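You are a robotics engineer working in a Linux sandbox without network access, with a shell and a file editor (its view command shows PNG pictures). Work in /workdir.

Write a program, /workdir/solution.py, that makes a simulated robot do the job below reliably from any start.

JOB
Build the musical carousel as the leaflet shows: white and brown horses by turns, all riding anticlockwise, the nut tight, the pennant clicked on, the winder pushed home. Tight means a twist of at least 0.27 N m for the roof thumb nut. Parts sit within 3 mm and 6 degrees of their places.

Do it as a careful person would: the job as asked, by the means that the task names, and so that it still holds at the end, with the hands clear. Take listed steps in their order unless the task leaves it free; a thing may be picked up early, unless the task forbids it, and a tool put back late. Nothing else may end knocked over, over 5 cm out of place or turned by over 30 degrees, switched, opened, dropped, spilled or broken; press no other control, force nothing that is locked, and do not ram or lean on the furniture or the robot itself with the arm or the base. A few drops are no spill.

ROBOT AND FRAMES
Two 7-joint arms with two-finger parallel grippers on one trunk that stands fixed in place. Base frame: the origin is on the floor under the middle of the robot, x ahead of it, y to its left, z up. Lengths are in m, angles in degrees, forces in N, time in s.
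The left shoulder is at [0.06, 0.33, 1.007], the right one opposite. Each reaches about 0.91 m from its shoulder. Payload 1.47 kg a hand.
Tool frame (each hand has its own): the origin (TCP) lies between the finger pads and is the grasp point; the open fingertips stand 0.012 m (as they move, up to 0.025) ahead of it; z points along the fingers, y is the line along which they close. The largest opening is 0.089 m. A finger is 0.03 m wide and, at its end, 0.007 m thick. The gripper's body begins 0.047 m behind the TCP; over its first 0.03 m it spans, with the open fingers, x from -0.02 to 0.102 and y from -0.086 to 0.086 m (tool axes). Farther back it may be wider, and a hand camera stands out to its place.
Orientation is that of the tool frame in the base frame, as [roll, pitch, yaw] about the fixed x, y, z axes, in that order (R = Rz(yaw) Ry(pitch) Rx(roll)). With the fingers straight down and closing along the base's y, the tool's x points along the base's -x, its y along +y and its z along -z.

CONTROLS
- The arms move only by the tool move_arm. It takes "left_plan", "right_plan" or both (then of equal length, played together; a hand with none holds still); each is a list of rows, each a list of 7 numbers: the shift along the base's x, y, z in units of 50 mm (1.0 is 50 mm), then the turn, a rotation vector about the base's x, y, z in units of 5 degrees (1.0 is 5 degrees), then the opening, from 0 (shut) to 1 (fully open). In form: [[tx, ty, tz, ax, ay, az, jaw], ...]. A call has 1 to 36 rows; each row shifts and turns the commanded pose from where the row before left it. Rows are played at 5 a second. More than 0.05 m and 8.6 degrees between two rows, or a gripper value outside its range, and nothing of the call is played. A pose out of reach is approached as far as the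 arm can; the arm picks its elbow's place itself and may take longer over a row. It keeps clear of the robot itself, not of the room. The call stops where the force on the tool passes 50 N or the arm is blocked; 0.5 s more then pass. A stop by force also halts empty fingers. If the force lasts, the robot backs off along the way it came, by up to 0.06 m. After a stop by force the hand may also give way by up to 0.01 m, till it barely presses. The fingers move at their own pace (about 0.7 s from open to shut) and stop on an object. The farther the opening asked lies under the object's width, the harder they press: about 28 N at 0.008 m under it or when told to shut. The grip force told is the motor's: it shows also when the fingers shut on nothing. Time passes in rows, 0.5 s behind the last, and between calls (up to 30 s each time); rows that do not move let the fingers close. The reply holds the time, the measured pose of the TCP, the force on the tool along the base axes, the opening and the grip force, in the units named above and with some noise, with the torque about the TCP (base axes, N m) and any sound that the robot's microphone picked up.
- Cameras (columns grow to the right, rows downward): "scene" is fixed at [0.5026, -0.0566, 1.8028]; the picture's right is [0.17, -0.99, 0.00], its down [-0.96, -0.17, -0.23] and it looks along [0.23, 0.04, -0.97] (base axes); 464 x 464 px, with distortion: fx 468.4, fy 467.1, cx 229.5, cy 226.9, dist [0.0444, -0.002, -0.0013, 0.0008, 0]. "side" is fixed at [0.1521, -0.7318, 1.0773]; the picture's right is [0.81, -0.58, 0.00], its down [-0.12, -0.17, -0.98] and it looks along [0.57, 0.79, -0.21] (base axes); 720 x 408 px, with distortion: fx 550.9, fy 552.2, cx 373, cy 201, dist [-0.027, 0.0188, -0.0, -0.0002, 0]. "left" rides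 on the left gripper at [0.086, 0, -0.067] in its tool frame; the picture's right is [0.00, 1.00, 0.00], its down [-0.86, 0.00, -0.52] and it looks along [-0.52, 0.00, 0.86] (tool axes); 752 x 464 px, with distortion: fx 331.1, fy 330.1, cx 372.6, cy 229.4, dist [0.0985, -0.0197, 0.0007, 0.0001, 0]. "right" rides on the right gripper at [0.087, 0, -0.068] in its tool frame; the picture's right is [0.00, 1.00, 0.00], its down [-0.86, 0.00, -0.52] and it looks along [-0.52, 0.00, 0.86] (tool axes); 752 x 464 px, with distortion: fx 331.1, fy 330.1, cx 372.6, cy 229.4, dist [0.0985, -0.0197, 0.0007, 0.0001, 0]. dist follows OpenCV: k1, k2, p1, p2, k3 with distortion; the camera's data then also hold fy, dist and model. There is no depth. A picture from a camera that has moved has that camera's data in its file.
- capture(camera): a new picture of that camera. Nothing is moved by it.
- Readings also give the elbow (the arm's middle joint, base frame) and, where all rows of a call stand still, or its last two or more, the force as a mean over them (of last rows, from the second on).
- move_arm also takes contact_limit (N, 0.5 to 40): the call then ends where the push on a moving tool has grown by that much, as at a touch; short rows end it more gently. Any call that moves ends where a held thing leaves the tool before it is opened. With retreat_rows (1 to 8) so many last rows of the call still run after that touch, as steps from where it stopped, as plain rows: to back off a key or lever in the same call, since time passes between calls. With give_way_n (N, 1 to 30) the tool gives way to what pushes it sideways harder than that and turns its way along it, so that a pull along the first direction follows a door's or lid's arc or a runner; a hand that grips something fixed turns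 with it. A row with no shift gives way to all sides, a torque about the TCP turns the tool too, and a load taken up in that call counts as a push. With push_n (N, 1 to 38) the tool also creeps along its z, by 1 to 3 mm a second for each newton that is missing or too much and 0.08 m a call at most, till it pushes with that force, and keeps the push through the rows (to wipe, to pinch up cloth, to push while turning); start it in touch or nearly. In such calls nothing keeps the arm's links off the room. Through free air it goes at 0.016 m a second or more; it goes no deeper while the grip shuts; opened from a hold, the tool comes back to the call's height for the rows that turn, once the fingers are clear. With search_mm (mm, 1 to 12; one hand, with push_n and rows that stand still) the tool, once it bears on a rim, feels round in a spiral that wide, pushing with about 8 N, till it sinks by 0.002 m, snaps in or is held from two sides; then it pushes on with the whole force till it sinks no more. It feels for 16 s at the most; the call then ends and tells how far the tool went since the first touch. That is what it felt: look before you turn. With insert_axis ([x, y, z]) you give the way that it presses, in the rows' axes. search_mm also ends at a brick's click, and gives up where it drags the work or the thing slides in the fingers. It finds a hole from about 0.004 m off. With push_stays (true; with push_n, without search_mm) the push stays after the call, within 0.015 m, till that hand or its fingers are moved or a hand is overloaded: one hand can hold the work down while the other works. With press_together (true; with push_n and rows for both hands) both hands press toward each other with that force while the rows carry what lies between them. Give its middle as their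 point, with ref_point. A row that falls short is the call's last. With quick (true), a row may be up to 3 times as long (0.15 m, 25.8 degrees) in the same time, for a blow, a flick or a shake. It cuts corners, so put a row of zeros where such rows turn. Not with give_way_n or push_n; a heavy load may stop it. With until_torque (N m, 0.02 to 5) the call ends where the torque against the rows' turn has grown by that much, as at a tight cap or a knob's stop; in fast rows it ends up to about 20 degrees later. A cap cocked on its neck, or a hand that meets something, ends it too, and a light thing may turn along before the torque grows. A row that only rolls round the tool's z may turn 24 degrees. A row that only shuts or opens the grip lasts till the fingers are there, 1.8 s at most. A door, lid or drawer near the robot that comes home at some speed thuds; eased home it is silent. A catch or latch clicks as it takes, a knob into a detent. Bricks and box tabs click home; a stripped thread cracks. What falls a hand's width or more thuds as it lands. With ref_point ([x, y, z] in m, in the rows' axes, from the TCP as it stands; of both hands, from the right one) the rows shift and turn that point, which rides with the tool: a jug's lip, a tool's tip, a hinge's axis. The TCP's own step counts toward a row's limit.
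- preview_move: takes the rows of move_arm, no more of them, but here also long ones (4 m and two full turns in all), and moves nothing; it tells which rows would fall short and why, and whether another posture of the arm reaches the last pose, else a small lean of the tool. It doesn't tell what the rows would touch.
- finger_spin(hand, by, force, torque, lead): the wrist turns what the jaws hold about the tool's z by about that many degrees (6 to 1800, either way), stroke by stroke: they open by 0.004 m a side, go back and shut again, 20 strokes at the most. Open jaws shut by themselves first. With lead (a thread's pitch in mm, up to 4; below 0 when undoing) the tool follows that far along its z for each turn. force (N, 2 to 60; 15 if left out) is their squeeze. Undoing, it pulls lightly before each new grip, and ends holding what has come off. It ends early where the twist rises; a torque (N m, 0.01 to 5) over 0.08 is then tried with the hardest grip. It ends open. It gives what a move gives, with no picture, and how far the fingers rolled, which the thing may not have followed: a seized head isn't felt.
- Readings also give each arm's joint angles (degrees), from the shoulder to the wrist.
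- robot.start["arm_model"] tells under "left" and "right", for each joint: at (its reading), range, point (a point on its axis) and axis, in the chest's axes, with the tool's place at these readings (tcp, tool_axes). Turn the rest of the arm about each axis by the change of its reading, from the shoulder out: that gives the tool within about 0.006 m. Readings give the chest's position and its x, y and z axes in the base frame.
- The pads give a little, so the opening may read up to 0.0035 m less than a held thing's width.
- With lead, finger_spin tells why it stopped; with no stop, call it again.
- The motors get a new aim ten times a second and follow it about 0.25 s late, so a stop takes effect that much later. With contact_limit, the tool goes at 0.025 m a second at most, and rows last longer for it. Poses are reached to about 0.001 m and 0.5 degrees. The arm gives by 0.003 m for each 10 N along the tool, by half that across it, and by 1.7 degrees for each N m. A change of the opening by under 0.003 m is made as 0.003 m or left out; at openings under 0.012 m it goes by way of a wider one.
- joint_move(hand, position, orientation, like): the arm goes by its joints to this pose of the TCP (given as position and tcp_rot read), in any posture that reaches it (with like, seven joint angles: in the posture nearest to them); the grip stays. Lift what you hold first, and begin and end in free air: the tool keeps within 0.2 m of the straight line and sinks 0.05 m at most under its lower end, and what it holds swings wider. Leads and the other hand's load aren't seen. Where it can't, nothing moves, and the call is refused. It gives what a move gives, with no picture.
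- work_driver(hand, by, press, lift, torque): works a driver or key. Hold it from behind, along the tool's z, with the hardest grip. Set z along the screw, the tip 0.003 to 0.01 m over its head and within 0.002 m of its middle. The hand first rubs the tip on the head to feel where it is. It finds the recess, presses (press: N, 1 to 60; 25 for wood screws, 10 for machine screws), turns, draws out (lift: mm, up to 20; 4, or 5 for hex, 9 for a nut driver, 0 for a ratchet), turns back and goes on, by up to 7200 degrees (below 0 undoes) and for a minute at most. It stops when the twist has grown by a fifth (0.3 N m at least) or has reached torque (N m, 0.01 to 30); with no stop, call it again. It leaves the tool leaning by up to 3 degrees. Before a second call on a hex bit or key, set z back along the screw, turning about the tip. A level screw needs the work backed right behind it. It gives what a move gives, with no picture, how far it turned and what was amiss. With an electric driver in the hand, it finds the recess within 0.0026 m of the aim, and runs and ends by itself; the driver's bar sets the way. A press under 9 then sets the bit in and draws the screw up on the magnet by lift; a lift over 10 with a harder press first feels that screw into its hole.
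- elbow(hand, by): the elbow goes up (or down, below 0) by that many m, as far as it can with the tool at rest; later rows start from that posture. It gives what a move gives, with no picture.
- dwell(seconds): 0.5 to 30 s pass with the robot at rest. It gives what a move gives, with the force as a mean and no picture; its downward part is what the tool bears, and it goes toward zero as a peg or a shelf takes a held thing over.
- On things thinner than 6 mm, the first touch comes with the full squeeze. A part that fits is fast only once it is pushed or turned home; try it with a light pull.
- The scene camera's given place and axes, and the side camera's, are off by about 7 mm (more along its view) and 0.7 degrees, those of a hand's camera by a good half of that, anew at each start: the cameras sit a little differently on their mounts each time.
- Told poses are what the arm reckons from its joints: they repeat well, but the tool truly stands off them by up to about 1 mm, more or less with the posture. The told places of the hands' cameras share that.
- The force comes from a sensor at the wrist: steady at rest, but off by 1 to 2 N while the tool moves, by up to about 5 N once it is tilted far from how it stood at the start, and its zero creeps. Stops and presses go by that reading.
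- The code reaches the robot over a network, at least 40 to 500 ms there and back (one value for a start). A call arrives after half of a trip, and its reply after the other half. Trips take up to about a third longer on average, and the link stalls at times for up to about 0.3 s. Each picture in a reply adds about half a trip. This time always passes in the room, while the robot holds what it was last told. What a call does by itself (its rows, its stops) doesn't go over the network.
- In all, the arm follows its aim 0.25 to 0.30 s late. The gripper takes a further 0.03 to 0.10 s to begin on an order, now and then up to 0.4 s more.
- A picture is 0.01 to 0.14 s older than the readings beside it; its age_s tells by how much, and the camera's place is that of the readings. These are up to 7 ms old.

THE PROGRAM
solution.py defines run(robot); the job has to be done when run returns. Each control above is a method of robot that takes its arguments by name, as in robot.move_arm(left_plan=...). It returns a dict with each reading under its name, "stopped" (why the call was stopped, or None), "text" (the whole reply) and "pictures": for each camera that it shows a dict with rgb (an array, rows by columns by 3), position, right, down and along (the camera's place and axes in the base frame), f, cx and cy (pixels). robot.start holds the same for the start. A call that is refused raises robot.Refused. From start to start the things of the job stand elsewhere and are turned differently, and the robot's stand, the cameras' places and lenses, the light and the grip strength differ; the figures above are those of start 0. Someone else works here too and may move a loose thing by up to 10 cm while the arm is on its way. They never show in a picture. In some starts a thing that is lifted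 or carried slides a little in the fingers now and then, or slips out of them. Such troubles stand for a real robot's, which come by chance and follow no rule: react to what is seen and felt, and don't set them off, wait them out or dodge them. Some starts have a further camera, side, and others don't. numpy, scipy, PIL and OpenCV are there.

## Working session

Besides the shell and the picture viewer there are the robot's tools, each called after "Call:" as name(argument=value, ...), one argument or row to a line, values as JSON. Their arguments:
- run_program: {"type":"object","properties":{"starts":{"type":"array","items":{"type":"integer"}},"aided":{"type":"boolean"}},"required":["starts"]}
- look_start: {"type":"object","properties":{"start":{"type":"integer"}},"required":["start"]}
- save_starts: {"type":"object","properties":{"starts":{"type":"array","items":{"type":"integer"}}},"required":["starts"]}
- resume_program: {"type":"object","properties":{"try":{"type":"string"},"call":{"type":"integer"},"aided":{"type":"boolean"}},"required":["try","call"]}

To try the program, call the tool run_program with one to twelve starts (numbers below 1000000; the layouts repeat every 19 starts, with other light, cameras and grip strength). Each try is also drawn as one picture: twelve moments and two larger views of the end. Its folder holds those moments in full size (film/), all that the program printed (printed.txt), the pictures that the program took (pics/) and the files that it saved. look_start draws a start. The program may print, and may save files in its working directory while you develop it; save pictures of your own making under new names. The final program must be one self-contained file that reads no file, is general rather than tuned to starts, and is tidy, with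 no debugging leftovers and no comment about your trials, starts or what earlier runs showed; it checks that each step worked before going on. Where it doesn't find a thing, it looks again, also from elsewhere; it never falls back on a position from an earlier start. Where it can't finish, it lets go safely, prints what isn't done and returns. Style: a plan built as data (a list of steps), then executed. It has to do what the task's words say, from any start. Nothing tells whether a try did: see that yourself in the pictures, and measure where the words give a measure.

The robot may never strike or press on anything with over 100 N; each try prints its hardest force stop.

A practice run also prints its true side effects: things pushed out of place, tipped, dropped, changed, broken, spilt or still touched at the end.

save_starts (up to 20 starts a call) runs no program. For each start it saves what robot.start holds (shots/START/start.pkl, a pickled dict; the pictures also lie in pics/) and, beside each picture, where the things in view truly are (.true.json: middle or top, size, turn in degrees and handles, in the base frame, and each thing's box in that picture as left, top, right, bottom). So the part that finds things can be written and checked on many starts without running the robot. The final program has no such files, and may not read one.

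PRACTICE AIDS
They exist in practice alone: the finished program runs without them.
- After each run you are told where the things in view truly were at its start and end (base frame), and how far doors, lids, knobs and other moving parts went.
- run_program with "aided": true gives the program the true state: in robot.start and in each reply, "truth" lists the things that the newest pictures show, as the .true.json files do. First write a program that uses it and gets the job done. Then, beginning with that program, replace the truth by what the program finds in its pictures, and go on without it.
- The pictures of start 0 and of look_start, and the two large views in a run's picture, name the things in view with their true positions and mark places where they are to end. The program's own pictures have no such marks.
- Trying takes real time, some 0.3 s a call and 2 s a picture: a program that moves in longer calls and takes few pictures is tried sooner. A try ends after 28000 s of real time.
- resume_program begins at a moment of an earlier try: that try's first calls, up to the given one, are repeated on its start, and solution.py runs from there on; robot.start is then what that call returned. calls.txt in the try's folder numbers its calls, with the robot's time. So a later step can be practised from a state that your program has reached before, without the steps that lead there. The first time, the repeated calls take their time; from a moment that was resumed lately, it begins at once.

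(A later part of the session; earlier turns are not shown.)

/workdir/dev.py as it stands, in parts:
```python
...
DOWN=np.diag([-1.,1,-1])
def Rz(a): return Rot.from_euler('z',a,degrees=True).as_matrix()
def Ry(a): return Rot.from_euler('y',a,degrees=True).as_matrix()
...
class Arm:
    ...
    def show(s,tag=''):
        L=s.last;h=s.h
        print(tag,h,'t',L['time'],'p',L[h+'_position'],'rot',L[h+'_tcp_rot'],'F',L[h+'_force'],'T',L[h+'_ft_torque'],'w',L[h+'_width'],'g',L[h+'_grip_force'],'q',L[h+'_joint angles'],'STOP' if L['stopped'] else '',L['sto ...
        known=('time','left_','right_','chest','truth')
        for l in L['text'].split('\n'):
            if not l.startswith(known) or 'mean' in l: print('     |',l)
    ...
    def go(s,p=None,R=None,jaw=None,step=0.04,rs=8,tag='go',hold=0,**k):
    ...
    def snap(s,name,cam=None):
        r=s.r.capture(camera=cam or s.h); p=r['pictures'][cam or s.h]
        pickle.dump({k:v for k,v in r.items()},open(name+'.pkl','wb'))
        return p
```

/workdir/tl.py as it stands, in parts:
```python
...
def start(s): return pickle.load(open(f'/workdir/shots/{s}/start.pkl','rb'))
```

Call:
run_program(
  starts=[0],
  aided=true,
)

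```text
start 0: the program ran to its end; ended at 35 s after 37 calls; force stops 0; side effects: none; picture: runs/002_start0/film.png
truly, at the start (base frame, m): carousel drum middle [0.704, -0.012, 0.854], turned -91.0 degrees; music movement middle [0.582, 0.157, 0.762], turned -91.0 degrees; drum cover middle [0.779, 0.268, 0.756], turned -91.0 degrees; carousel platform middle [0.62, 0.274, 0.758], turned -91.0 degrees; white carousel horse middle [0.573, -0.146, 0.797], turned -91.0 degrees; brown carousel horse middle [0.572, -0.236, 0.797], turned -91.0 degrees; white carousel horse middle [0.57, -0.326, 0.797], turned -91.0 degrees; brown carousel horse middle [0.637, -0.192, 0.797], turned -91.0 degrees; mirror column middle [0.634, -0.295, 0.792], turned -91.0 degrees; carousel roof middle [0.759, -0.287, 0.769], turned -91.0 degrees; carousel winder middle [0.657, 0.155, 0.764], turned -91.0 degrees; roof thumb nut middle [0.576, 0.082, 0.761], turned -91.0 degrees; carousel pennant middle [0.573, -0.055, 0.768], turned -91.0 degrees; carousel project board middle [0.704, -0.011, 0.751], turned -91.0 degrees
truly, at the end (base frame, m): carousel drum middle [0.704, -0.012, 0.854], turned -91.0 degrees; music movement middle [0.582, 0.157, 0.762], turned -91.0 degrees; drum cover middle [0.779, 0.268, 0.756], turned -91.0 degrees; carousel platform middle [0.62, 0.274, 0.758], turned -91.0 degrees; white carousel horse middle [0.573, -0.146, 0.797], turned -91.0 degrees; brown carousel horse middle [0.572, -0.236, 0.797], turned -91.0 degrees; white carousel horse middle [0.57, -0.326, 0.797], turned -91.0 degrees; brown carousel horse middle [0.637, -0.192, 0.797], turned -91.0 degrees; mirror column middle [0.634, -0.295, 0.792], turned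 -91.0 degrees; carousel roof middle [0.759, -0.287, 0.769], turned -91.0 degrees; carousel winder middle [0.657, 0.155, 0.764], turned -91.0 degrees; roof thumb nut middle [0.576, 0.082, 0.761], turned -91.0 degrees; carousel pennant middle [0.573, -0.055, 0.768], turned -91.0 degrees; carousel project board middle [0.704, -0.011, 0.751], turned -91.0 degrees; carousel leaflet middle [1.025, -0.029, 0.873], turned -96.0 degrees
out the tool's z of: [340.0, -40.0]
go right t 18.3 p [0.6007, -0.0513, 0.9] rot [179.8, 0.2, -179.9] F [0.2, 0.1, 0.1] T [-0.01, 0.02, 0.01] w 0.0889 g 0.0 q [158.3, -71.4, -88.9, 82.5, -71.7, 93.2, -118.4]  
     | right joints allow a turn about the tool's z of: [310.0, -50.0]
go right t 21.4 p [0.4999, -0.2993, 1.0] rot [-179.8, 0.0, -179.8] F [-0.1, 0.0, -0.1] T [0.02, -0.01, 0.01] w 0.0889 g 0.0 q [110.9, -71.9, -63.7, 112.7, -62.3, 105.8, -128.5]  
     | right joints allow a turn about the tool's z of: [340.0, -50.0]
go left t 23.2 p [0.5996, 0.2007, 0.9991] rot [-180.0, -0.2, -180.0] F [0.0, -0.1, -0.3] T [0.02, 0.01, 0.01] w 0.0889 g 0.1 q [36.5, 17.3, -27.2, 91.6, 8.2, 73.2, -172.1]  
     | left joints allow a turn about the tool's z of: [0.0, -360.0]
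go left t 24.9 p [0.601, 0.1197, 0.8216] rot [-180.0, -0.1, -180.0] F [0.3, -0.1, 0.1] T [0.01, 0.04, -0.01] w 0.0889 g 0.1 q [39.8, 32.6, -21.7, 99.6, 14.9, 50.7, -168.3]  
     | left joints allow a turn about the tool's z of: [50.0, -360.0]
go left t 27.0 p [0.6695, 0.1699, 0.8192] rot [179.9, 0.4, -180.0] F [0.0, 0.1, 0.1] T [-0.01, 0.01, 0.0] w 0.0889 g 0.1 q [29.1, 41.4, -18.9, 85.0, 14.8, 55.8, -173.7]  
     | left joints allow a turn about the tool's z of: [30.0, -360.0]
go left t 29.1 p [0.6502, 0.2733, 0.8195] rot [179.9, -0.1, -179.9] F [0.1, -0.2, 0.2] T [0.05, 0.03, 0.0] w 0.0889 g 0.0 q [6.6, 33.0, -1.3, 96.4, 0.8, 50.7, -174.9]  
     | left joints allow a turn about the tool's z of: [30.0, -360.0]
go left t 31.5 p [0.7795, 0.2751, 0.8207] rot [-179.6, 0.0, 180.0] F [0.2, 0.0, 0.0] T [0.0, 0.03, 0.01] w 0.0889 g 0.0 q [4.1, 72.0, 0.5, 27.6, -0.1, 80.4, -175.7]  
     | left hand out of reach, approached as far as the arm can: row 4 (row 4: joint 7 at its end (1 is at the shoulder); short by 0.02 m and 0.0 degrees)
     | left joints allow a turn about the tool's z of: [0.0, -360.0]
go left t 33.4 p [0.6998, 0.2738, 1.0195] rot [179.7, 0.1, -180.0] F [0.1, 0.1, -0.6] T [-0.01, 0.01, 0.0] w 0.0889 g 0.2 q [3.9, 37.3, 2.2, 55.9, -1.6, 86.6, -174.3]  
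     | left joints allow a turn about the tool's z of: [0.0, -360.0]
go left t 35.0 p [0.7151, 0.1867, 1.019] rot [179.7, 0.1, 179.9] F [0.2, -0.2, -0.1] T [0.03, 0.03, 0.0] w 0.0889 g 0.1 q [11.6, 53.5, 3.3, 28.1, -3.0, 98.3, -167.0]  
     | left hand out of reach, approached as far as the arm can: row 3 (row 3: the arm is stretched; short by 0.031 m and 0.0 degrees)
     | left joints allow a turn about the tool's z of: [10.0, -350.0]
```

```bash
cd /workdir/runs/002_start0; ls . pics film; head -c 7000 printed.txt | cut -c1-600; head -8 calls.txt | cut -c1-300
```

```text
.:
calls.txt
film
film.png
l0.pkl
l1.pkl
l2.pkl
l3.pkl
l4.pkl
l5.pkl
leaf0.pkl
leaf1.pkl
leaf2.pkl
leaf3.pkl
leaf4.pkl
leaf5.pkl
pics
printed.txt
r0.pkl
r1.pkl
r2.pkl
r3.pkl
solution.py

film:
00_0s.png
01_6s.png
02_6s.png
03_12s.png
04_12s.png
05_18s.png
06_18s.png
07_25s.png
08_25s.png
09_32s.png
10_32s.png
11_35s.png

pics:
000_left.json
000_left.png
000_right.json
000_right.png
000_scene.json
000_scene.png
000_side.json
000_side.png
003_right.json
003_right.png
005_right.json
005_right.png
008_right.json
008_right.png
010_right.json
010_right.png
012_right.json
012_right.png
015_right.json
015_right.png
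019_right.json
019_right.png
021_right.json
021_right.png
023_right.json
023_right.png
026_right.json
026_right.png
029_left.json
029_left.png
032_left.json
032_left.png
034_left.json
034_left.png
036_left.json
036_left.png
039_left.json
039_left.png
042_left.json
042_left.png
[{'name': 'carousel drum', 'centre': [0.704, -0.012, 0.854], 'size': [0.141, 0.138, 0.211], 'yaw': -91.0, 'tilt': 0, 'foot_top_z': [0.749, 0.96]}, {'name': 'music movement', 'centre': [0.582, 0.157, 0.762], 'size': [0.032, 0.04, 0.026], 'yaw': -91.0, 'tilt': 0, 'foot_top_z': [0.749, 0.775]}, {'name': 'drum cover', 'centre': [0.779, 0.268, 0.756], 'size': [0.132, 0.132, 0.015], 'yaw': -91.0, 'tilt': 0, 'foot_top_z': [0.749, 0.764]}, {'name': 'carousel platform', 'centre': [0.62, 0.274, 0.758], 'size': [0.126, 0.126, 0.018], 'yaw': -91.0, 'tilt': 0, 'foot_top_z': [0.749, 0.767]}, {'name': 'white
go right t 2.0 p [0.5996, -0.1993, 1.0801] rot [180.0, -0.1, -180.0] F [0.1, 0.0, 0.0] T [-0.01, 0.0, 0.01] w 0.0889 g 0.1 q [146.3, -29.6, -112.5, 76.6, -27.1, 91.1, -149.7]  
     | right joints allow a turn about the tool's z of: [330.0, -40.0]
time: 2.0
left_position: [0.4434, 0.1319, 1.0285]
left_tcp_rot: [-180.0, -0.1, -180.0]
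left_force: [0.2, 0.0, 0.0]
left_ft_torque: [-0.01, 0.02, 0.0]
left_width: 0.0889
left_grip_force: 0.0
left_joint angles: [49.2, -9.6, -20.3, 116.5, -3.4, 72.6, -149.8]
left_elbow: [0.0729, 0.342, 1.304]
right_position: [0.5996, -0.1993, 1.0801]
right_tcp_rot: [180.0, -0.1, -180.0]
right_force: [0.1, 0.0, 0.0]
right_ft_torque: [-0.01, 0.0, 0.01]
right_width: 0.0889
right_grip_force: 0.1
right_joint angles: [146.3, -29.6, -112.5, 76.6, -27.1, 91.1, -149.7]
right_elbow: [0.2219, -0.3791, 1.2521]
right joints allow a turn about the tool's z of: [330.0, -40.0]
chest position: [0.0002, 0.0, 1.007]
chest axes: [[1.0, 0.0002, 0.0], [-0.0002, 1.0, 0.0], [0.0, 0.0, 1.0]] ['stopped', 'text', 'time', 'left_position', 'left_tcp_rot', 'left_force', 'left_ft_torque', 'left_width', 'left_grip_force', 'left_joint angles', 'left_elbow', 'right_position', 'right_tcp_rot', 'right_force', 'right_ft_torque', 'right_width', 'right_grip_force', 'right_joint angles', 'right_elbow', "right joints allow a turn about the tool's z of", 'chest position', 'chest axes', 'truth', 'pictures'] []
go right t 3.9 p [0.7098, -0.1456, 1.0793] rot [179.7, 8.9, -180.0] F [-0.1, 0.0, 0.0] T [-0.01, -0.02, 0.0] w 0.0889 g 0.0 q [174.4, -58.9, -93.9, 36.7, -72.3, 104.8, -147.1]  
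     | right hand out of reach, approached as far as the arm can: row 4 (row 4: joint 1 at its end (1 is at the shoulder); short by 0.026 m and 1.0 degrees)
     | right joints allow a turn about the tool's z of: [320.0, -20.0]
go right t 4.8 p [0.7142, -0.1478, 1.0772] rot [179.7, 8.8, -179.9] F [-0.2, -0.2, 0.0] T [0.05, -0.02, 0.0] w 0.0889 g 0.1 q [176.2, -59.3, -94.8, 33.7, -72.9, 105.0, -148.6]  
     | right hand out of reach, approached as far as the arm can: row 1 (row 1: joint 1 at its end (1 is at the shoulder); short by 0.032 m and 1.0 degrees)
     | right joints allow a turn about the tool's z of: [320.0, -20.0]
go right t 5.7 p [0.7161, -0.1476, 1.0764] rot [179.6, 9.4, -179.9] F [0.1, 0.0, -0.1] T [0.0, 0.0, 0.0] w 0.0889 g 0.0 q [175.2, -59.4, -94.5, 35.2, -72.9, 104.1, -148.0]  
     | right hand out of reach, approached as far as the arm can: row 1 (row 1: joint 1 at its end (1 is at the shoulder); short by 0.034 m and 1.0 degrees)
     | right joints allow a turn about the tool's z of: [320.0, -20.0]
go right t 6.6 p [0.7178, -0.1455, 1.0747] rot [179.6, 9.4, -179.9] F [-0.1, -0.2, 0.0] T [0.03, -0.01, 0.01] w 0.0889 g 0.1 q [176.5, -59.7, -94.9, 33.6, -73.3, 104.2, -148.6]  
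     | right hand out of reach, approached as far as the arm can: row 1 (row 1: joint 1 at its end (1 is at the shoulder); short by 0.035 m and 1.0 degrees)
     | right joints allow a turn about the tool's z of: [320.0, -20.0]
go right t 7.5 p [0.7182, -0.1435, 1.0738] rot [179.6, 9.9, -180.0] F [-0.1, -0.2, 0.2] T [0.04, -0.01, 0.01] w 0.0889 g 0.1 q [175.1, -59.6, -94.4, 36.0, -73.1, 103.3, -147.5]  
     | right hand out of reach, approached as far as the arm can: row 1 (row 1: joint 1 at its end (1 is at the shoulder); short by 0.035 m and 0.0 degrees)
     | right joints allow a turn about the tool's z of: [320.0, -20.0]
go right t 8.4 p [0.7228, -0.1457, 1.0721] rot [179.4, 10.4, -180.0] F [0.3, -0.3, -0.2] T [0.04, 0.04, 0.01] w 0.0889 g 0.2 q [175.0, -59.9, -94.5, 35.8, -73.4, 102.5, -147.9]  
     | right hand out of reach, approached as far as the arm can: row 1 (row 1: joint 1 at its end (1 is at the shoulder); short by 0.031 m and 1.0 degrees)
     | right joints allow a turn about the tool's z of: [320.0, -20.0]
go right t 9.4 p [0.7609, -0.1539, 1.015] rot [179.4, 11.8, -180.0] F [-0.1, 0.3, -0.2] T [-0.02, -0.01, -0.01] w 0.0889 g 0.1 q [175.9, -65.7, -96.9, 33.7, -76.2, 95.9, -150.2]  
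     | right hand out of reach, approached as far as the arm can: row 2 (row 2: joint 1 at its end (1 is at the shoulder); short by 0.011 m and 0.0 degrees)
     | right joints allow a turn about the tool's z of: [320.0, -20.0]
go right t 10.3 p [0.7621, -0.1554, 1.0163] rot [179.4, 12.4, -179.9] F [-0.2, 0.3, -0.1] T [-0.02, -0.03, -0.02] w 0.0889 g 0.1 q [174.7, -65.5, -96.5, 35.5, -76.2, 95.1, -149.7]  
     | right hand out of reach, approached as far as the arm can: row 1 (row 1: joint 1 at its end (1 is at the shoulder); short by 0.033 m and 1.0 degrees)
     | right joints allow a turn about the tool's z of: [320.0, -20.0]
go right t 12.0 p [0.6001, -0.2003, 0.9999] rot [-179.8, -0.2, 179.7] F [-0.2, 0.0, 0.0] T [0.02, -0.03, 0.01] w 0.0889 g 0.1 q [138.6, -65.6, -77.3, 86.4, -65.8, 103.4, -129.2]  
     | right joints allow a turn about the tool's z of: [330.
1 2.0 s move_arm
2 3.9 s move_arm
3 3.9 s capture
4 4.8 s move_arm
5 4.8 s capture
6 5.7 s move_arm
7 5.7 s capture
8 6.6 s move_arm
```

```bash
cd /workdir; cat > sh.py <<'E'
import sys,pickle,cv2,numpy as np
# usage: sh.py out scale cols file[:x0,y0,x1,y1][:r] ...
out=sys.argv[1];sc=float(sys.argv[2]);cols=int(sys.argv[3]);ims=[]
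for a in sys.argv[4:]:
    ps=a.split(':');f=ps[0]
    if f.endswith('.pkl'):
        d=pickle.load(open(f,'rb')); 
        im=(list(d['pictures'].values())[0] if 'pictures' in d else d)['rgb'][:,:,::-1]
    else: im=cv2.imread(f)
    for p in ps[1:]:
        if p=='r': im=im[::-1,::-1]
        else:
            x0,y0,x1,y1=map(int,p.split(',')); im=im[y0:y1,x0:x1]
    ims.append(cv2.resize(np.ascontiguousarray(im),None,fx=sc,fy=sc,interpolation=cv2.INTER_CUBIC if sc>=1 else cv2.INTER_AREA))
H=max(i.shape[0] for i in ims);W=max(i.shape[1] for i in ims)
ims=[cv2.copyMakeBorder(i,0,H-i.shape[0],0,W-i.shape[1],0) for i in ims]
while len(ims)%cols: ims.append(ims[0]*0)
cv2.imwrite('/workdir/v/'+out+'.png',np.vstack([np.hstack(ims[i:i+cols]) for i in range(0,len(ims),cols)]))
E
D=runs/002_start0; python3 sh.py a 2 1 $D/leaf5.pkl:r; python3 sh.py b 1.3 2 $D/r1.pkl:r $D/r3.pkl:r $D/l1.pkl:r $D/l2.pkl:r $D/l3.pkl:r $D/l4.pkl:r
```

```text
(no output)
```

View /workdir/v/a.png

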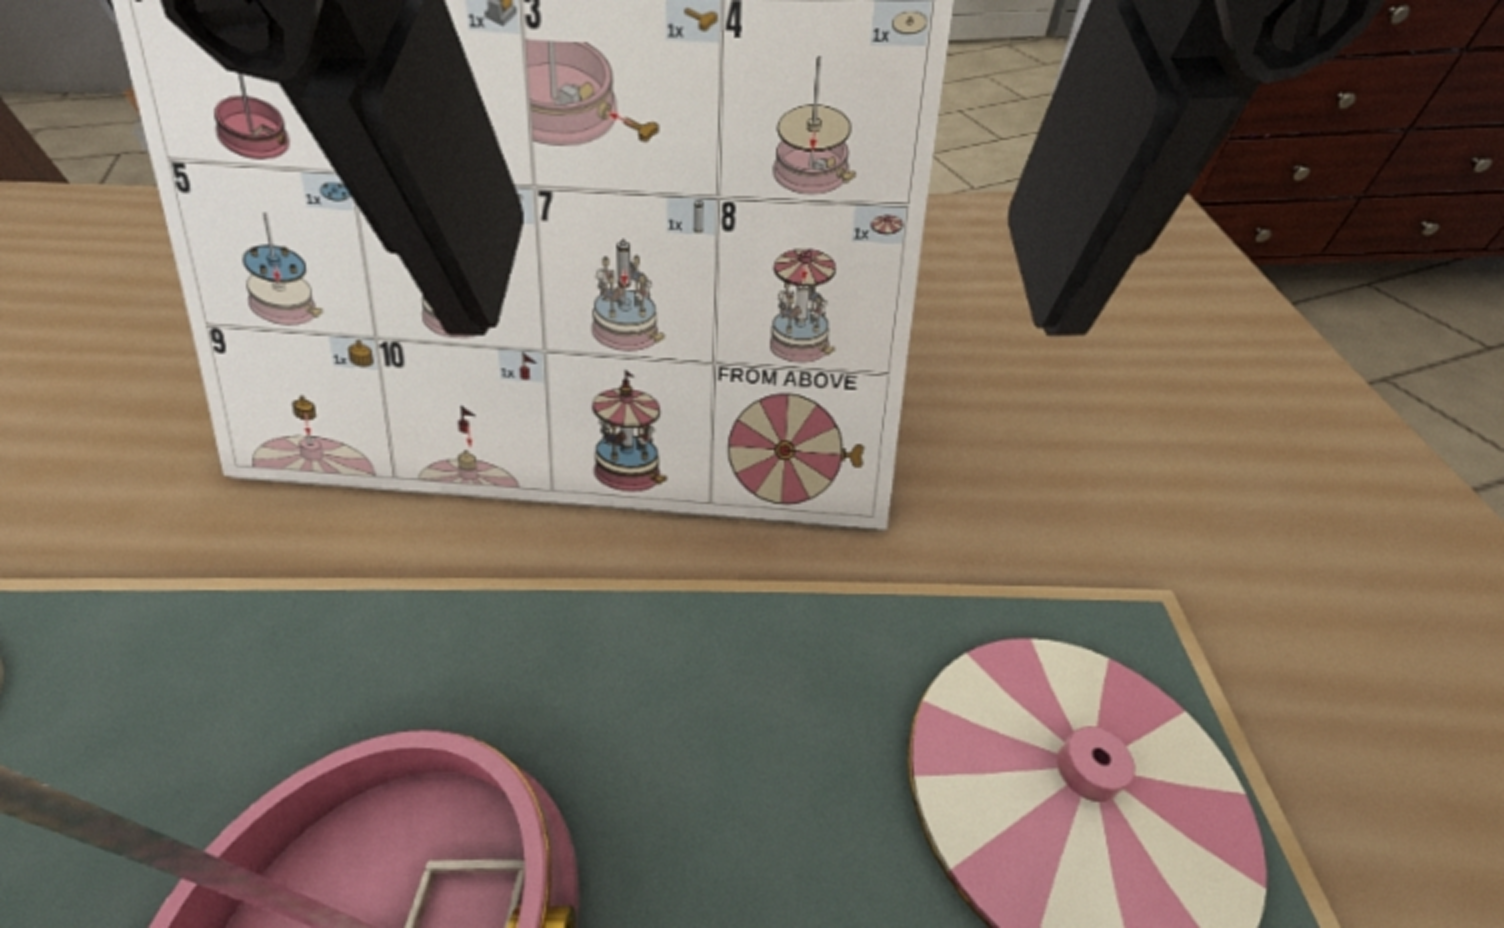

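View /workdir/v/b.png

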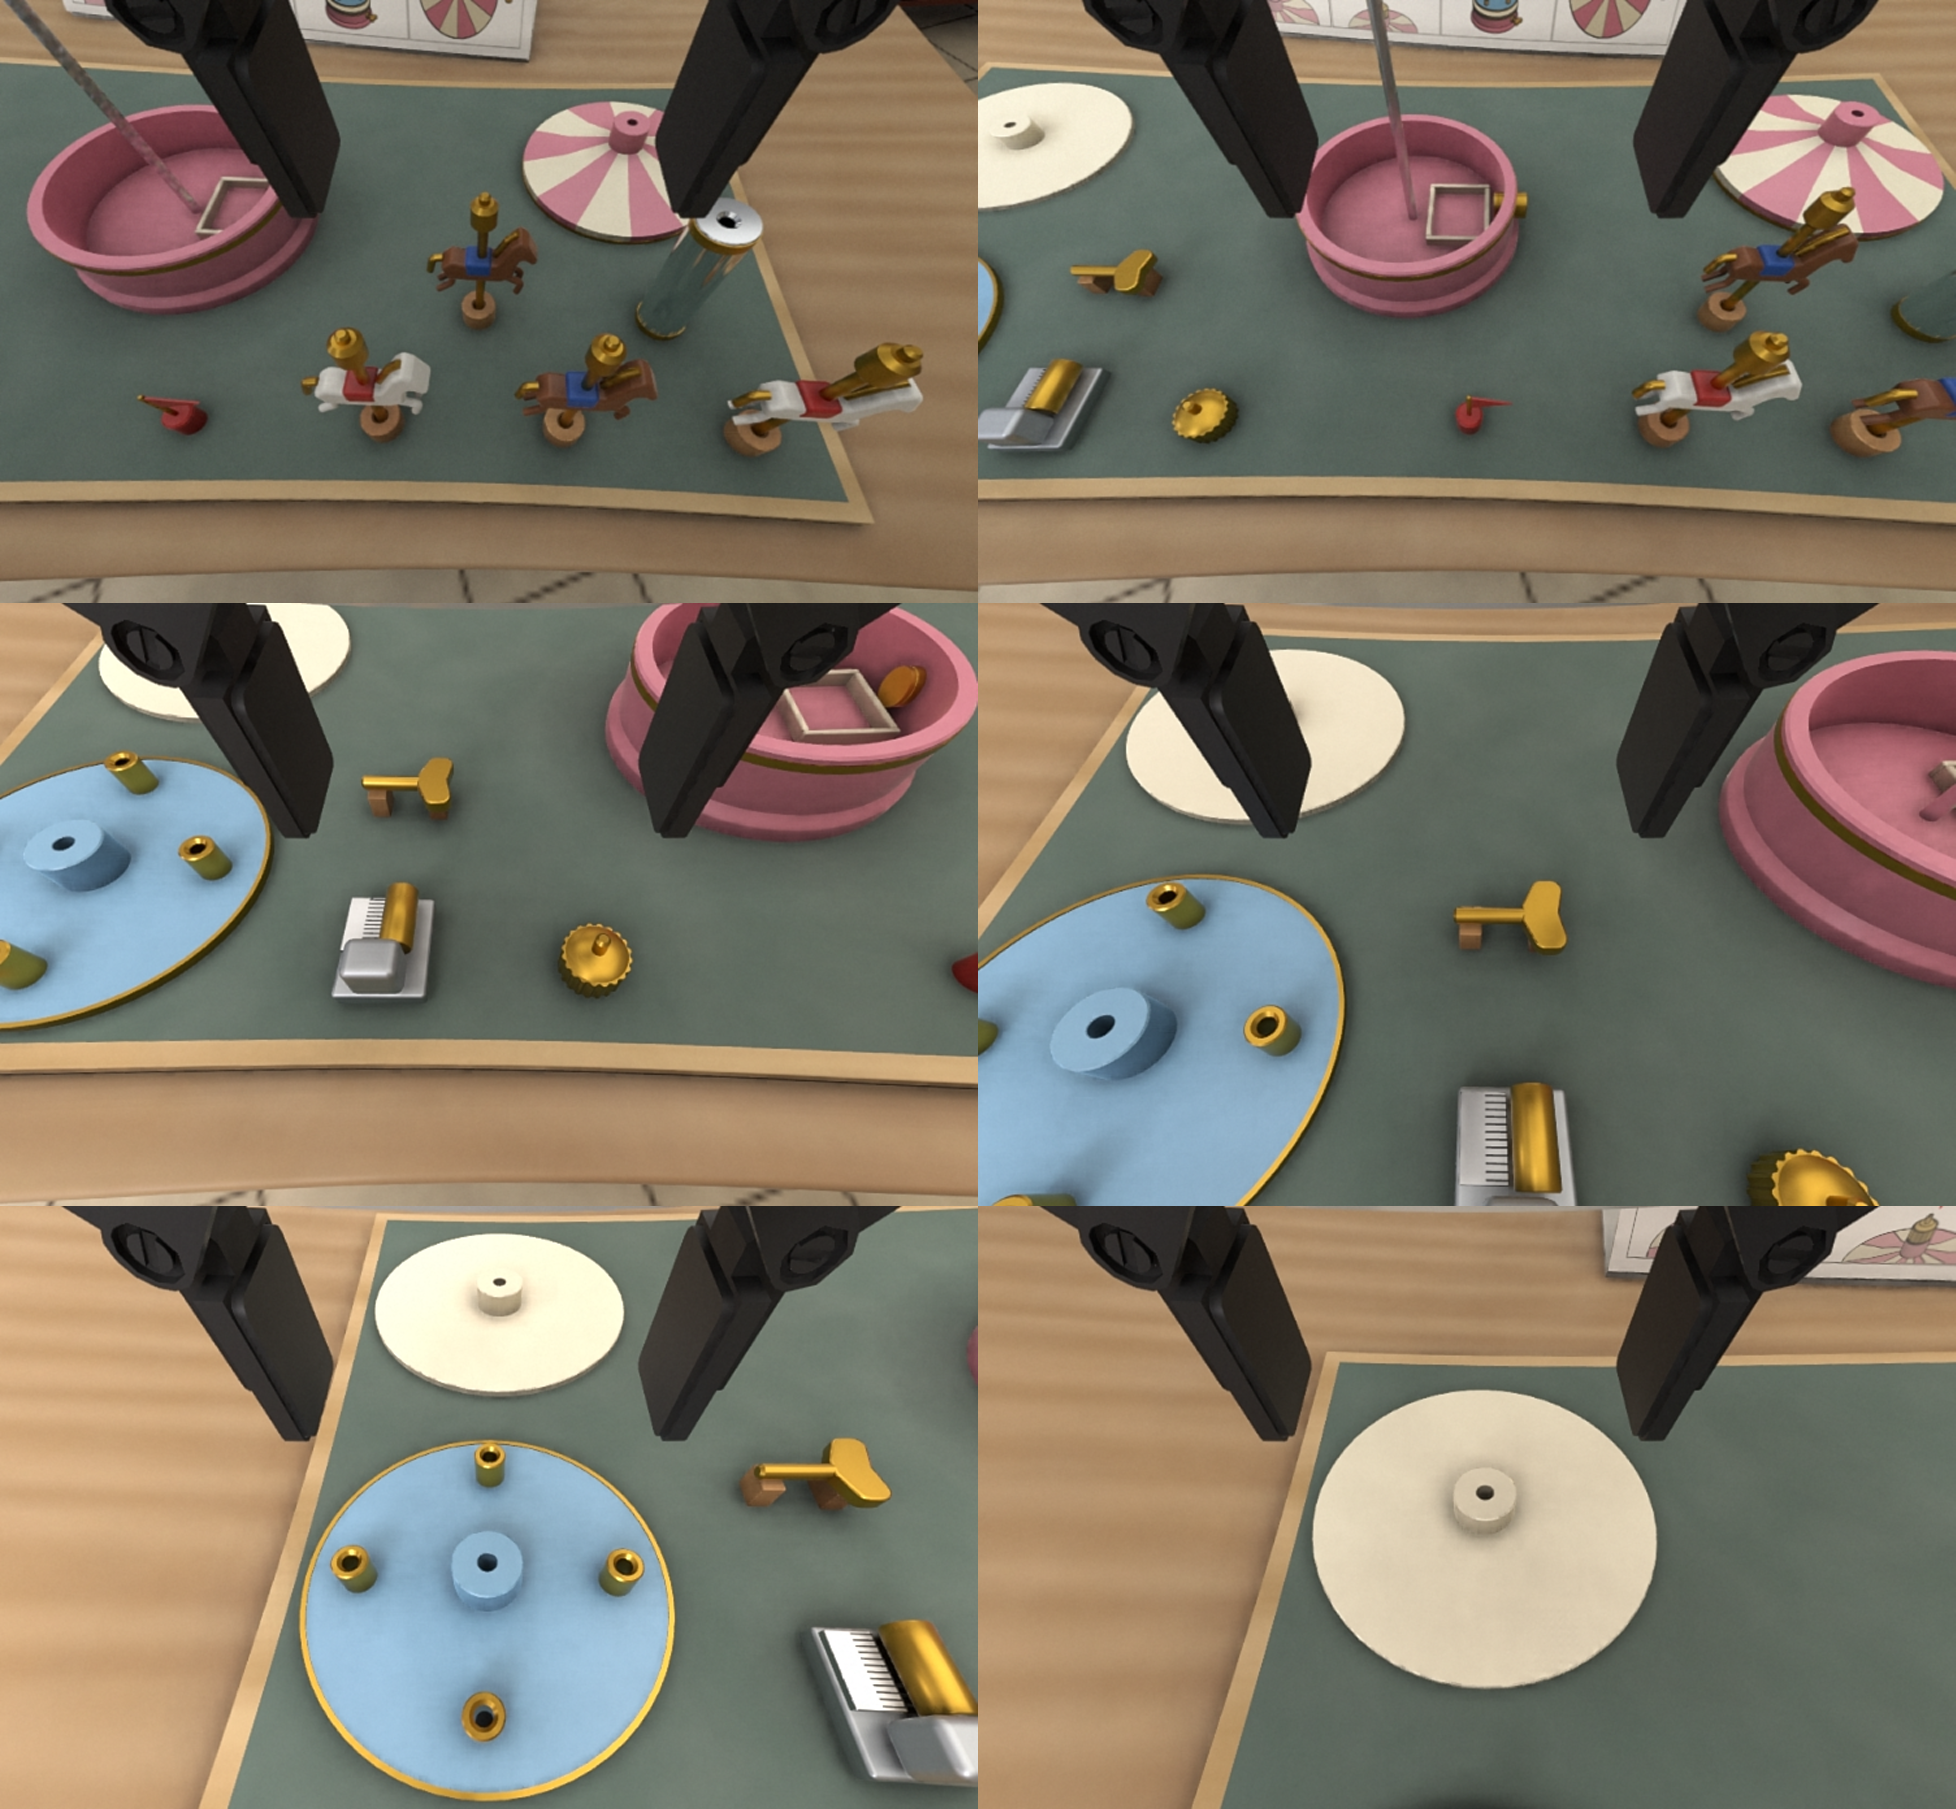

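```bash
cd /workdir; cat >> dev.py <<'E'
class Kin:
    def __init__(s,start,h):
        m=start['arm_model'][h]; c=np.array(start['chest position']); A=np.array(start['chest axes']).T
        s.q0=np.array(m['at']); s.rng=np.array(m['range']); s.pt=np.array(m['point'])@A.T+c
        s.ax=np.array(m['axis'])@A.T; s.ax/=np.linalg.norm(s.ax,axis=1)[:,None]
        s.p0=A@np.array(m['tcp'])+c; s.R0=A@np.array(m['tool_axes']).T
    def fk(s,q):
        R=np.eye(3);t=np.zeros(3);P=[];A=[]
        Rs=Rot.from_rotvec(s.ax*np.radians(np.array(q)-s.q0)[:,None]).as_matrix()
        for i in range(7):
            P.append(R@s.pt[i]+t);A.append(R@s.ax[i])
            t=t+R@(s.pt[i]-Rs[i]@s.pt[i]);R=R@Rs[i]
        return R@s.p0+t,R@s.R0,np.array(P),np.array(A)
    def ik(s,p,R,q,it=60):
        q=np.array(q,float)
        for _ in range(it):
            pp,RR,P,A=s.fk(q)
            e=np.r_[np.array(p)-pp,0.3*Rot.from_matrix(R@RR.T).as_rotvec()]
            if np.linalg.norm(e)<1e-4: break
            J=np.r_[np.cross(A,pp-P).T,0.3*A.T]
            d=J.T@np.linalg.solve(J@J.T+1e-4*np.eye(6),e)
            d*=min(1,0.3/np.abs(d).max())
            q=np.clip(q+np.degrees(d),s.rng[:,0],s.rng[:,1])
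        return q,np.linalg.norm(e)
def O(head,tilt=0): return Rz(head)@Ry(-tilt)@DOWN
def jm(A,p,R,like=None,tag='jm'):
    k={} if like is None else {'like':[float(v) for v in like]}
    try:
        A.last=A.r.joint_move(hand=A.h,position=[float(v) for v in p],orientation=[float(v) for v in Rot.from_matrix(R).as_euler('xyz',degrees=True)],**k); A.show(tag)
    except A.r.Refused as e: print('REFUSED',e)
E
cat > t1.py <<'E'
from dev import *; from tl import *
np.set_printoptions(precision=3,suppress=True,linewidth=200)
for s in range(19):
    d=start(s); print(s,d['left_joint angles'],d['right_joint angles'],d['left_tcp_rot'],d['right_tcp_rot'])
d=start(0)
for h,p,R in [('right',[0.88,-0.12,0.9],O(200,-75)),('left',[0.88,0.08,0.9],O(160,-75))]:
    k=Kin(d,h); q=k.q0.copy(); q[6]=0
    print(k.ik(p,R,q))
E
python3 t1.py
```

```text
0 [49.2, -9.6, -20.3, 116.5, -3.4, 72.6, -149.8] [75.8, -40.0, -42.9, 123.3, -26.0, 88.5, -138.8] [-180.0, -0.1, -180.0] [180.0, 0.0, 179.9]
1 [49.8, -15.5, -11.2, 116.5, -3.0, 78.8, -140.5] [-45.5, -15.2, -2.0, 120.7, -0.5, 74.5, 132.8] [180.0, 0.0, 179.9] [-180.0, 0.0, -180.0]
2 [50.2, -16.2, -11.7, 113.8, -3.3, 82.1, -140.7] [79.1, -33.8, -44.2, 116.7, -22.8, 89.0, -139.3] [180.0, 0.0, -180.0] [179.9, 0.0, 179.9]
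3 [39.5, -11.6, -13.4, 124.1, -2.9, 67.3, -152.5] [75.3, -41.6, -41.1, 120.7, -25.9, 92.8, -139.2] [180.0, 0.0, -180.0] [-180.0, 0.0, 180.0]
4 [27.6, -4.8, 2.7, 110.4, 0.2, 74.3, -149.8] [79.9, -33.1, -46.9, 122.4, -23.7, 82.2, -138.4] [180.0, 0.0, -180.0] [180.0, 0.1, 179.9]
5 [44.0, -17.5, -7.3, 116.9, -2.2, 80.4, -142.6] [78.7, -34.4, -45.4, 121.5, -23.9, 84.7, -138.8] [180.0, 0.0, 179.9] [180.0, 0.1, 179.9]
6 [43.5, -17.1, -6.7, 113.7, -1.9, 83.3, -142.8] [-73.1, 23.6, 93.0, 108.7, -24.6, 74.1, -152.7] [-180.0, 0.0, 179.9] [-180.0, 0.0, 180.0]
7 [38.6, -17.2, -14.1, 114.6, -4.2, 82.0, -154.3] [-56.4, -15.4, 7.3, 119.6, 2.0, 75.7, 130.2] [180.0, 0.1, -180.0] [180.0, 0.0, 180.0]
8 [61.3, -25.3, -23.1, 121.2, -9.7, 82.5, -138.5] [77.7, -36.7, -43.0, 118.0, -24.1, 90.6, -139.3] [-180.0, 0.0, -180.0] [-180.0, 0.0, 179.9]
9 [40.1, -11.6, -13.2, 118.9, -2.8, 72.6, -151.9] [76.9, -38.4, -42.7, 120.1, -24.9, 90.0, -139.1] [-180.0, -0.1, 180.0] [-180.0, 0.0, 180.0]
10 [39.7, -10.8, -13.1, 123.4, -2.6, 67.1, -152.2] [82.1, -28.6, -47.5, 116.7, -20.8, 83.9, -139.3] [180.0, 0.0, -180.0] [180.0, 0.0, 179.9]
11 [50.3, -8.9, -21.1, 117.3, -3.4, 71.1, -149.5] [78.3, -34.8, -44.8, 120.8, -23.8, 85.8, -139.0] [-180.0, 0.0, -180.0] [180.0, 0.0, 179.9]
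12 [38.7, -17.9, -14.7, 118.9, -4.6, 78.6, -154.4] [96.4, -42.9, -55.1, 108.9, -34.2, 97.5, -135.0] [-180.0, 0.0, -180.0] [180.0, 0.0, -180.0]
13 [39.7, -14.0, -13.9, 120.5, -3.5, 73.1, -152.8] [-56.5, -14.9, 7.1, 110.7, 1.8, 84.1, 130.3] [180.0, 0.0, 180.0] [180.0, 0.0, -180.0]
14 [123.2, -32.1, -97.2, 99.9, -32.7, 77.7, -147.5] [81.7, -28.9, -46.7, 115.0, -20.6, 86.1, -139.5] [-180.0, 0.1, -179.9] [180.0, 0.0, 179.9]
15 [49.3, -14.9, -10.5, 114.5, -2.7, 80.1, -140.4] [-29.8, -15.4, -17.2, 125.1, -4.8, 69.8, 135.2] [-180.0, 0.0, -180.0] [180.0, 0.0, 180.0]
16 [38.9, -14.9, -14.4, 126.5, -4.0, 68.0, -153.7] [-78.0, 24.1, 96.5, 109.5, -24.9, 74.8, -154.0] [-180.0, 0.0, 179.9] [180.0, 0.1, 179.9]
17 [40.7, -8.0, -11.8, 117.2, -1.7, 70.5, -150.5] [-62.2, 34.3, 89.1, 103.6, -35.1, 78.3, -145.2] [-179.9, 0.1, -180.0] [-180.0, 0.0, 179.9]
18 [40.7, -8.0, -11.9, 116.8, -1.7, 70.9, -150.5] [83.9, -25.8, -49.2, 115.9, -19.4, 82.0, -139.4] [-180.0, 0.0, -180.0] [179.9, 0.1, 179.9]
(array([ 175.   ,  -70.575, -145.76 ,   68.796,   -1.658,  -27.425,  -32.098]), np.float64(0.026606330900437476))
(array([  3.185,  72.508,  32.893,  62.739,   6.515, -26.51 , -37.394]), np.float64(3.582529322620214e-06))
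```

View /workdir/runs/002_start0/film.png

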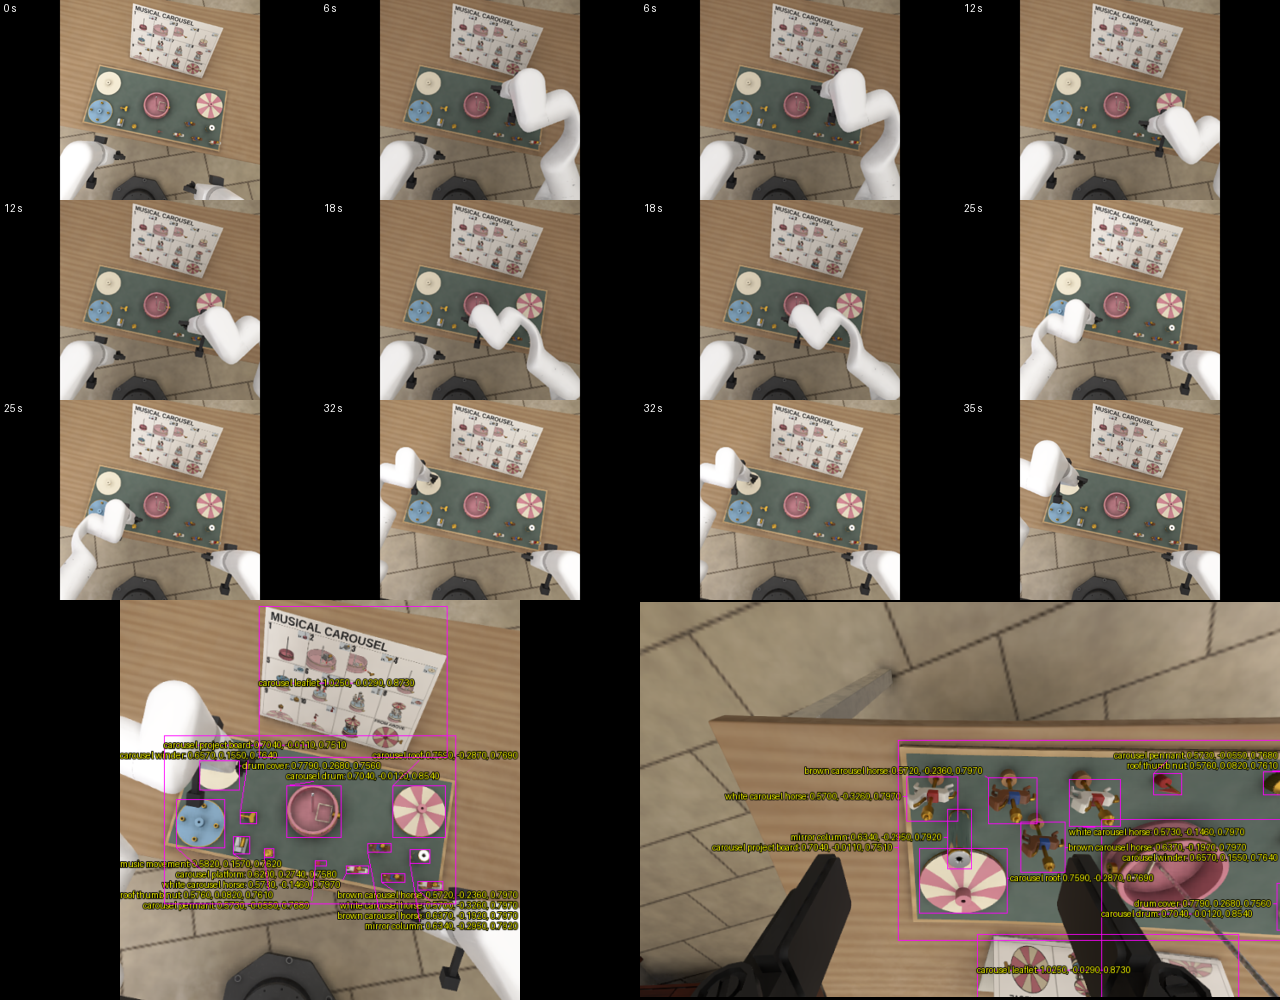

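```bash
cd /workdir; cat > body.py <<'E'
def run(robot):
    L=Arm(robot,'left');R=Arm(robot,'right')
    jm(R,[0.55,-0.33,1.08],O(180,0),like=[0,10,0,90,0,80,0])
    R.go([0.8,-0.25,1.06],O(180,-80)); 
    R.go([0.90,-0.15,1.0],O(195,-80)); R.snap('leaf0')
    R.go([0.92,-0.13,0.94],O(195,-80)); R.snap('leaf1')
    R.go([0.90,-0.15,0.85],O(195,-70)); R.snap('leaf2')
    R.go([0.8,-0.25,1.06],O(180,-80)); 
    R.go([0.5,-0.3,1.0],O(180,0)); 
    R.go([0.42,-0.38,0.95],O(144,0),jaw=0.25); R.snap('side0','side'); R.snap('f25')
    R.go([0.42,-0.38,0.95],O(54,0),jaw=0.25); R.snap('side1','side')
    R.go([0.70,-0.13,0.92],O(90,0),jaw=1); R.snap('d0')
    R.go([0.70,-0.10,0.83],O(90,20),jaw=1); R.snap('d1')
    R.go([0.70,-0.13,0.95],O(90,0),jaw=1)
    R.go([0.45,-0.4,1.05],O(90,0),jaw=1)
    jm(L,[0.55,0.33,1.08],O(180,0),like=[0,10,0,90,0,80,0])
    L.go([0.8,0.25,1.06],O(180,-80)); 
    L.go([0.93,0.10,1.0],O(155,-80)); L.snap('leaf3')
    L.go([0.95,0.07,0.94],O(155,-80)); L.snap('leaf4')
    L.go([0.93,0.07,0.88],O(155,-75)); L.snap('leaf5')
    L.go([0.8,0.25,1.06],O(180,-80)); 
E
cat dev.py body.py > solution.py
```

```text
(no output)
```

Call:
run_program(
  starts=[0],
  aided=true,
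)

```text
start 0: the program ran to its end; ended at 50 s after 30 calls; force stops 0; side effects: none; picture: runs/003_start0/film.png
truly, at the start (base frame, m): carousel drum middle [0.704, -0.012, 0.854], turned -91.0 degrees; music movement middle [0.582, 0.157, 0.762], turned -91.0 degrees; drum cover middle [0.779, 0.268, 0.756], turned -91.0 degrees; carousel platform middle [0.62, 0.274, 0.758], turned -91.0 degrees; white carousel horse middle [0.573, -0.146, 0.797], turned -91.0 degrees; brown carousel horse middle [0.572, -0.236, 0.797], turned -91.0 degrees; white carousel horse middle [0.57, -0.326, 0.797], turned -91.0 degrees; brown carousel horse middle [0.637, -0.192, 0.797], turned -91.0 degrees; mirror column middle [0.634, -0.295, 0.792], turned -91.0 degrees; carousel roof middle [0.759, -0.287, 0.769], turned -91.0 degrees; carousel winder middle [0.657, 0.155, 0.764], turned -91.0 degrees; roof thumb nut middle [0.576, 0.082, 0.761], turned -91.0 degrees; carousel pennant middle [0.573, -0.055, 0.768], turned -91.0 degrees; carousel project board middle [0.704, -0.011, 0.751], turned -91.0 degrees
truly, at the end (base frame, m): carousel drum middle [0.704, -0.012, 0.854], turned -91.0 degrees; music movement middle [0.582, 0.157, 0.762], turned -91.0 degrees; drum cover middle [0.779, 0.268, 0.756], turned -91.0 degrees; carousel platform middle [0.62, 0.274, 0.758], turned -91.0 degrees; white carousel horse middle [0.573, -0.146, 0.797], turned -91.0 degrees; brown carousel horse middle [0.572, -0.236, 0.797], turned -91.0 degrees; white carousel horse middle [0.57, -0.326, 0.797], turned -91.0 degrees; brown carousel horse middle [0.637, -0.192, 0.797], turned -91.0 degrees; mirror column middle [0.634, -0.295, 0.792], turned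 -91.0 degrees; carousel roof middle [0.759, -0.287, 0.769], turned -91.0 degrees; carousel winder middle [0.657, 0.155, 0.764], turned -91.0 degrees; roof thumb nut middle [0.576, 0.082, 0.761], turned -91.0 degrees; carousel pennant middle [0.573, -0.055, 0.768], turned -91.0 degrees; carousel project board middle [0.704, -0.011, 0.751], turned -91.0 degrees; carousel leaflet middle [1.025, -0.029, 0.873], turned -96.0 degrees
.01] w 0.0889 g 0.0 q [13.4, 45.6, 7.1, 58.5, -5.1, 76.6, 109.6]  
     | right joints allow a turn about the tool's z of: [70.0, -300.0]
go right t 27.1 p [0.7005, -0.0991, 0.8318] rot [-179.6, 19.9, -90.1] F [0.0, 0.2, 0.7] T [-0.03, 0.0, 0.01] w 0.0889 g 0.6 q [3.8, 47.0, 15.6, 75.6, 9.7, 53.5, 98.8]  
     | right joints allow a turn about the tool's z of: [90.0, -300.0]
go right t 28.8 p [0.6986, -0.131, 0.948] rot [-180.0, 0.2, -90.0] F [0.0, 0.1, 0.1] T [-0.01, 0.0, 0.0] w 0.0889 g 0.1 q [13.9, 44.3, 6.2, 56.2, -4.2, 79.6, 109.1]  
     | right joints allow a turn about the tool's z of: [70.0, -300.0]
go right t 32.2 p [0.4505, -0.4, 1.0494] rot [179.7, 0.1, -89.9] F [-0.2, 0.0, -0.1] T [0.01, -0.03, 0.01] w 0.0889 g 0.1 q [-4.5, -15.8, -4.9, 119.6, -1.3, 76.5, 80.9]  
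     | right joints allow a turn about the tool's z of: [100.0, -310.0]
jm left t 35.9 p [0.5502, 0.3299, 1.08] rot [-179.8, 0.0, -0.1] F [0.0, -0.1, -0.1] T [0.02, 0.01, 0.0] w 0.0889 g 0.0 q [1.2, 2.3, -1.2, 95.6, -0.1, 82.1, 0.0]  
go left t 39.6 p [0.7999, 0.2514, 1.0602] rot [179.2, -79.8, 0.6] F [0.4, -0.5, 0.1] T [0.06, 0.03, 0.14] w 0.0889 g 0.1 q [51.0, 51.4, -68.1, 103.8, -19.3, -38.0, 61.2]  
     | left joints allow a turn about the tool's z of: [350.0, -340.0]
go left t 43.9 p [0.9297, 0.0987, 1.0016] rot [-179.3, -80.0, -25.6] F [0.0, -0.4, 0.1] T [0.06, 0.01, 0.1] w 0.0889 g 0.0 q [1.2, 79.8, 45.5, 37.4, -19.7, -6.9, -26.7]  
     | left joints allow a turn about the tool's z of: [170.0, -260.0]
go left t 45.6 p [0.9338, 0.0936, 0.9878] rot [179.7, -80.2, -24.8] F [0.1, -0.5, 0.0] T [0.06, 0.0, 0.12] w 0.0889 g 0.0 q [6.9, 87.3, 54.2, 22.9, -19.1, -1.0, -36.3]  
     | left hand out of reach, approached as far as the arm can: row 1 (row 1: the arm is stretched; short by 0.021 m and 0.0 degrees)
     | left joints allow a turn about the tool's z of: [140.0, -230.0]
go left t 47.6 p [0.9299, 0.0851, 0.9512] rot [-178.8, -78.6, -26.4] F [0.2, -0.4, 0.1] T [0.06, 0.01, 0.1] w 0.0889 g 0.1 q [7.9, 86.9, 49.3, 26.7, -0.3, -4.3, -50.5]  
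     | left hand out of reach, approached as far as the arm can: row 2 (row 2: the arm is stretched; short by 0.037 m and 2.0 degrees)
     | left joints allow a turn about the tool's z of: [140.0, -240.0]
go left t 50.5 p [0.8006, 0.25, 1.0602] rot [179.5, -80.0, 0.5] F [0.3, -0.6, 0.3] T [0.06, 0.04, 0.15] w 0.0889 g 0.1 q [-10.6, 36.9, 32.0, 101.1, 27.6, -42.3, -37.5]  
     | left joints allow a turn about the tool's z of: [350.0, -340.0]
```

```bash
cd /workdir; D=runs/003_start0; python3 sh.py a 1.2 2 $D/leaf3.pkl $D/leaf1.pkl $D/leaf5.pkl $D/leaf2.pkl; python3 sh.py b 1.1 2 $D/side0.pkl $D/side1.pkl $D/d0.pkl:r $D/d1.pkl:r
```

```text
(no output)
```

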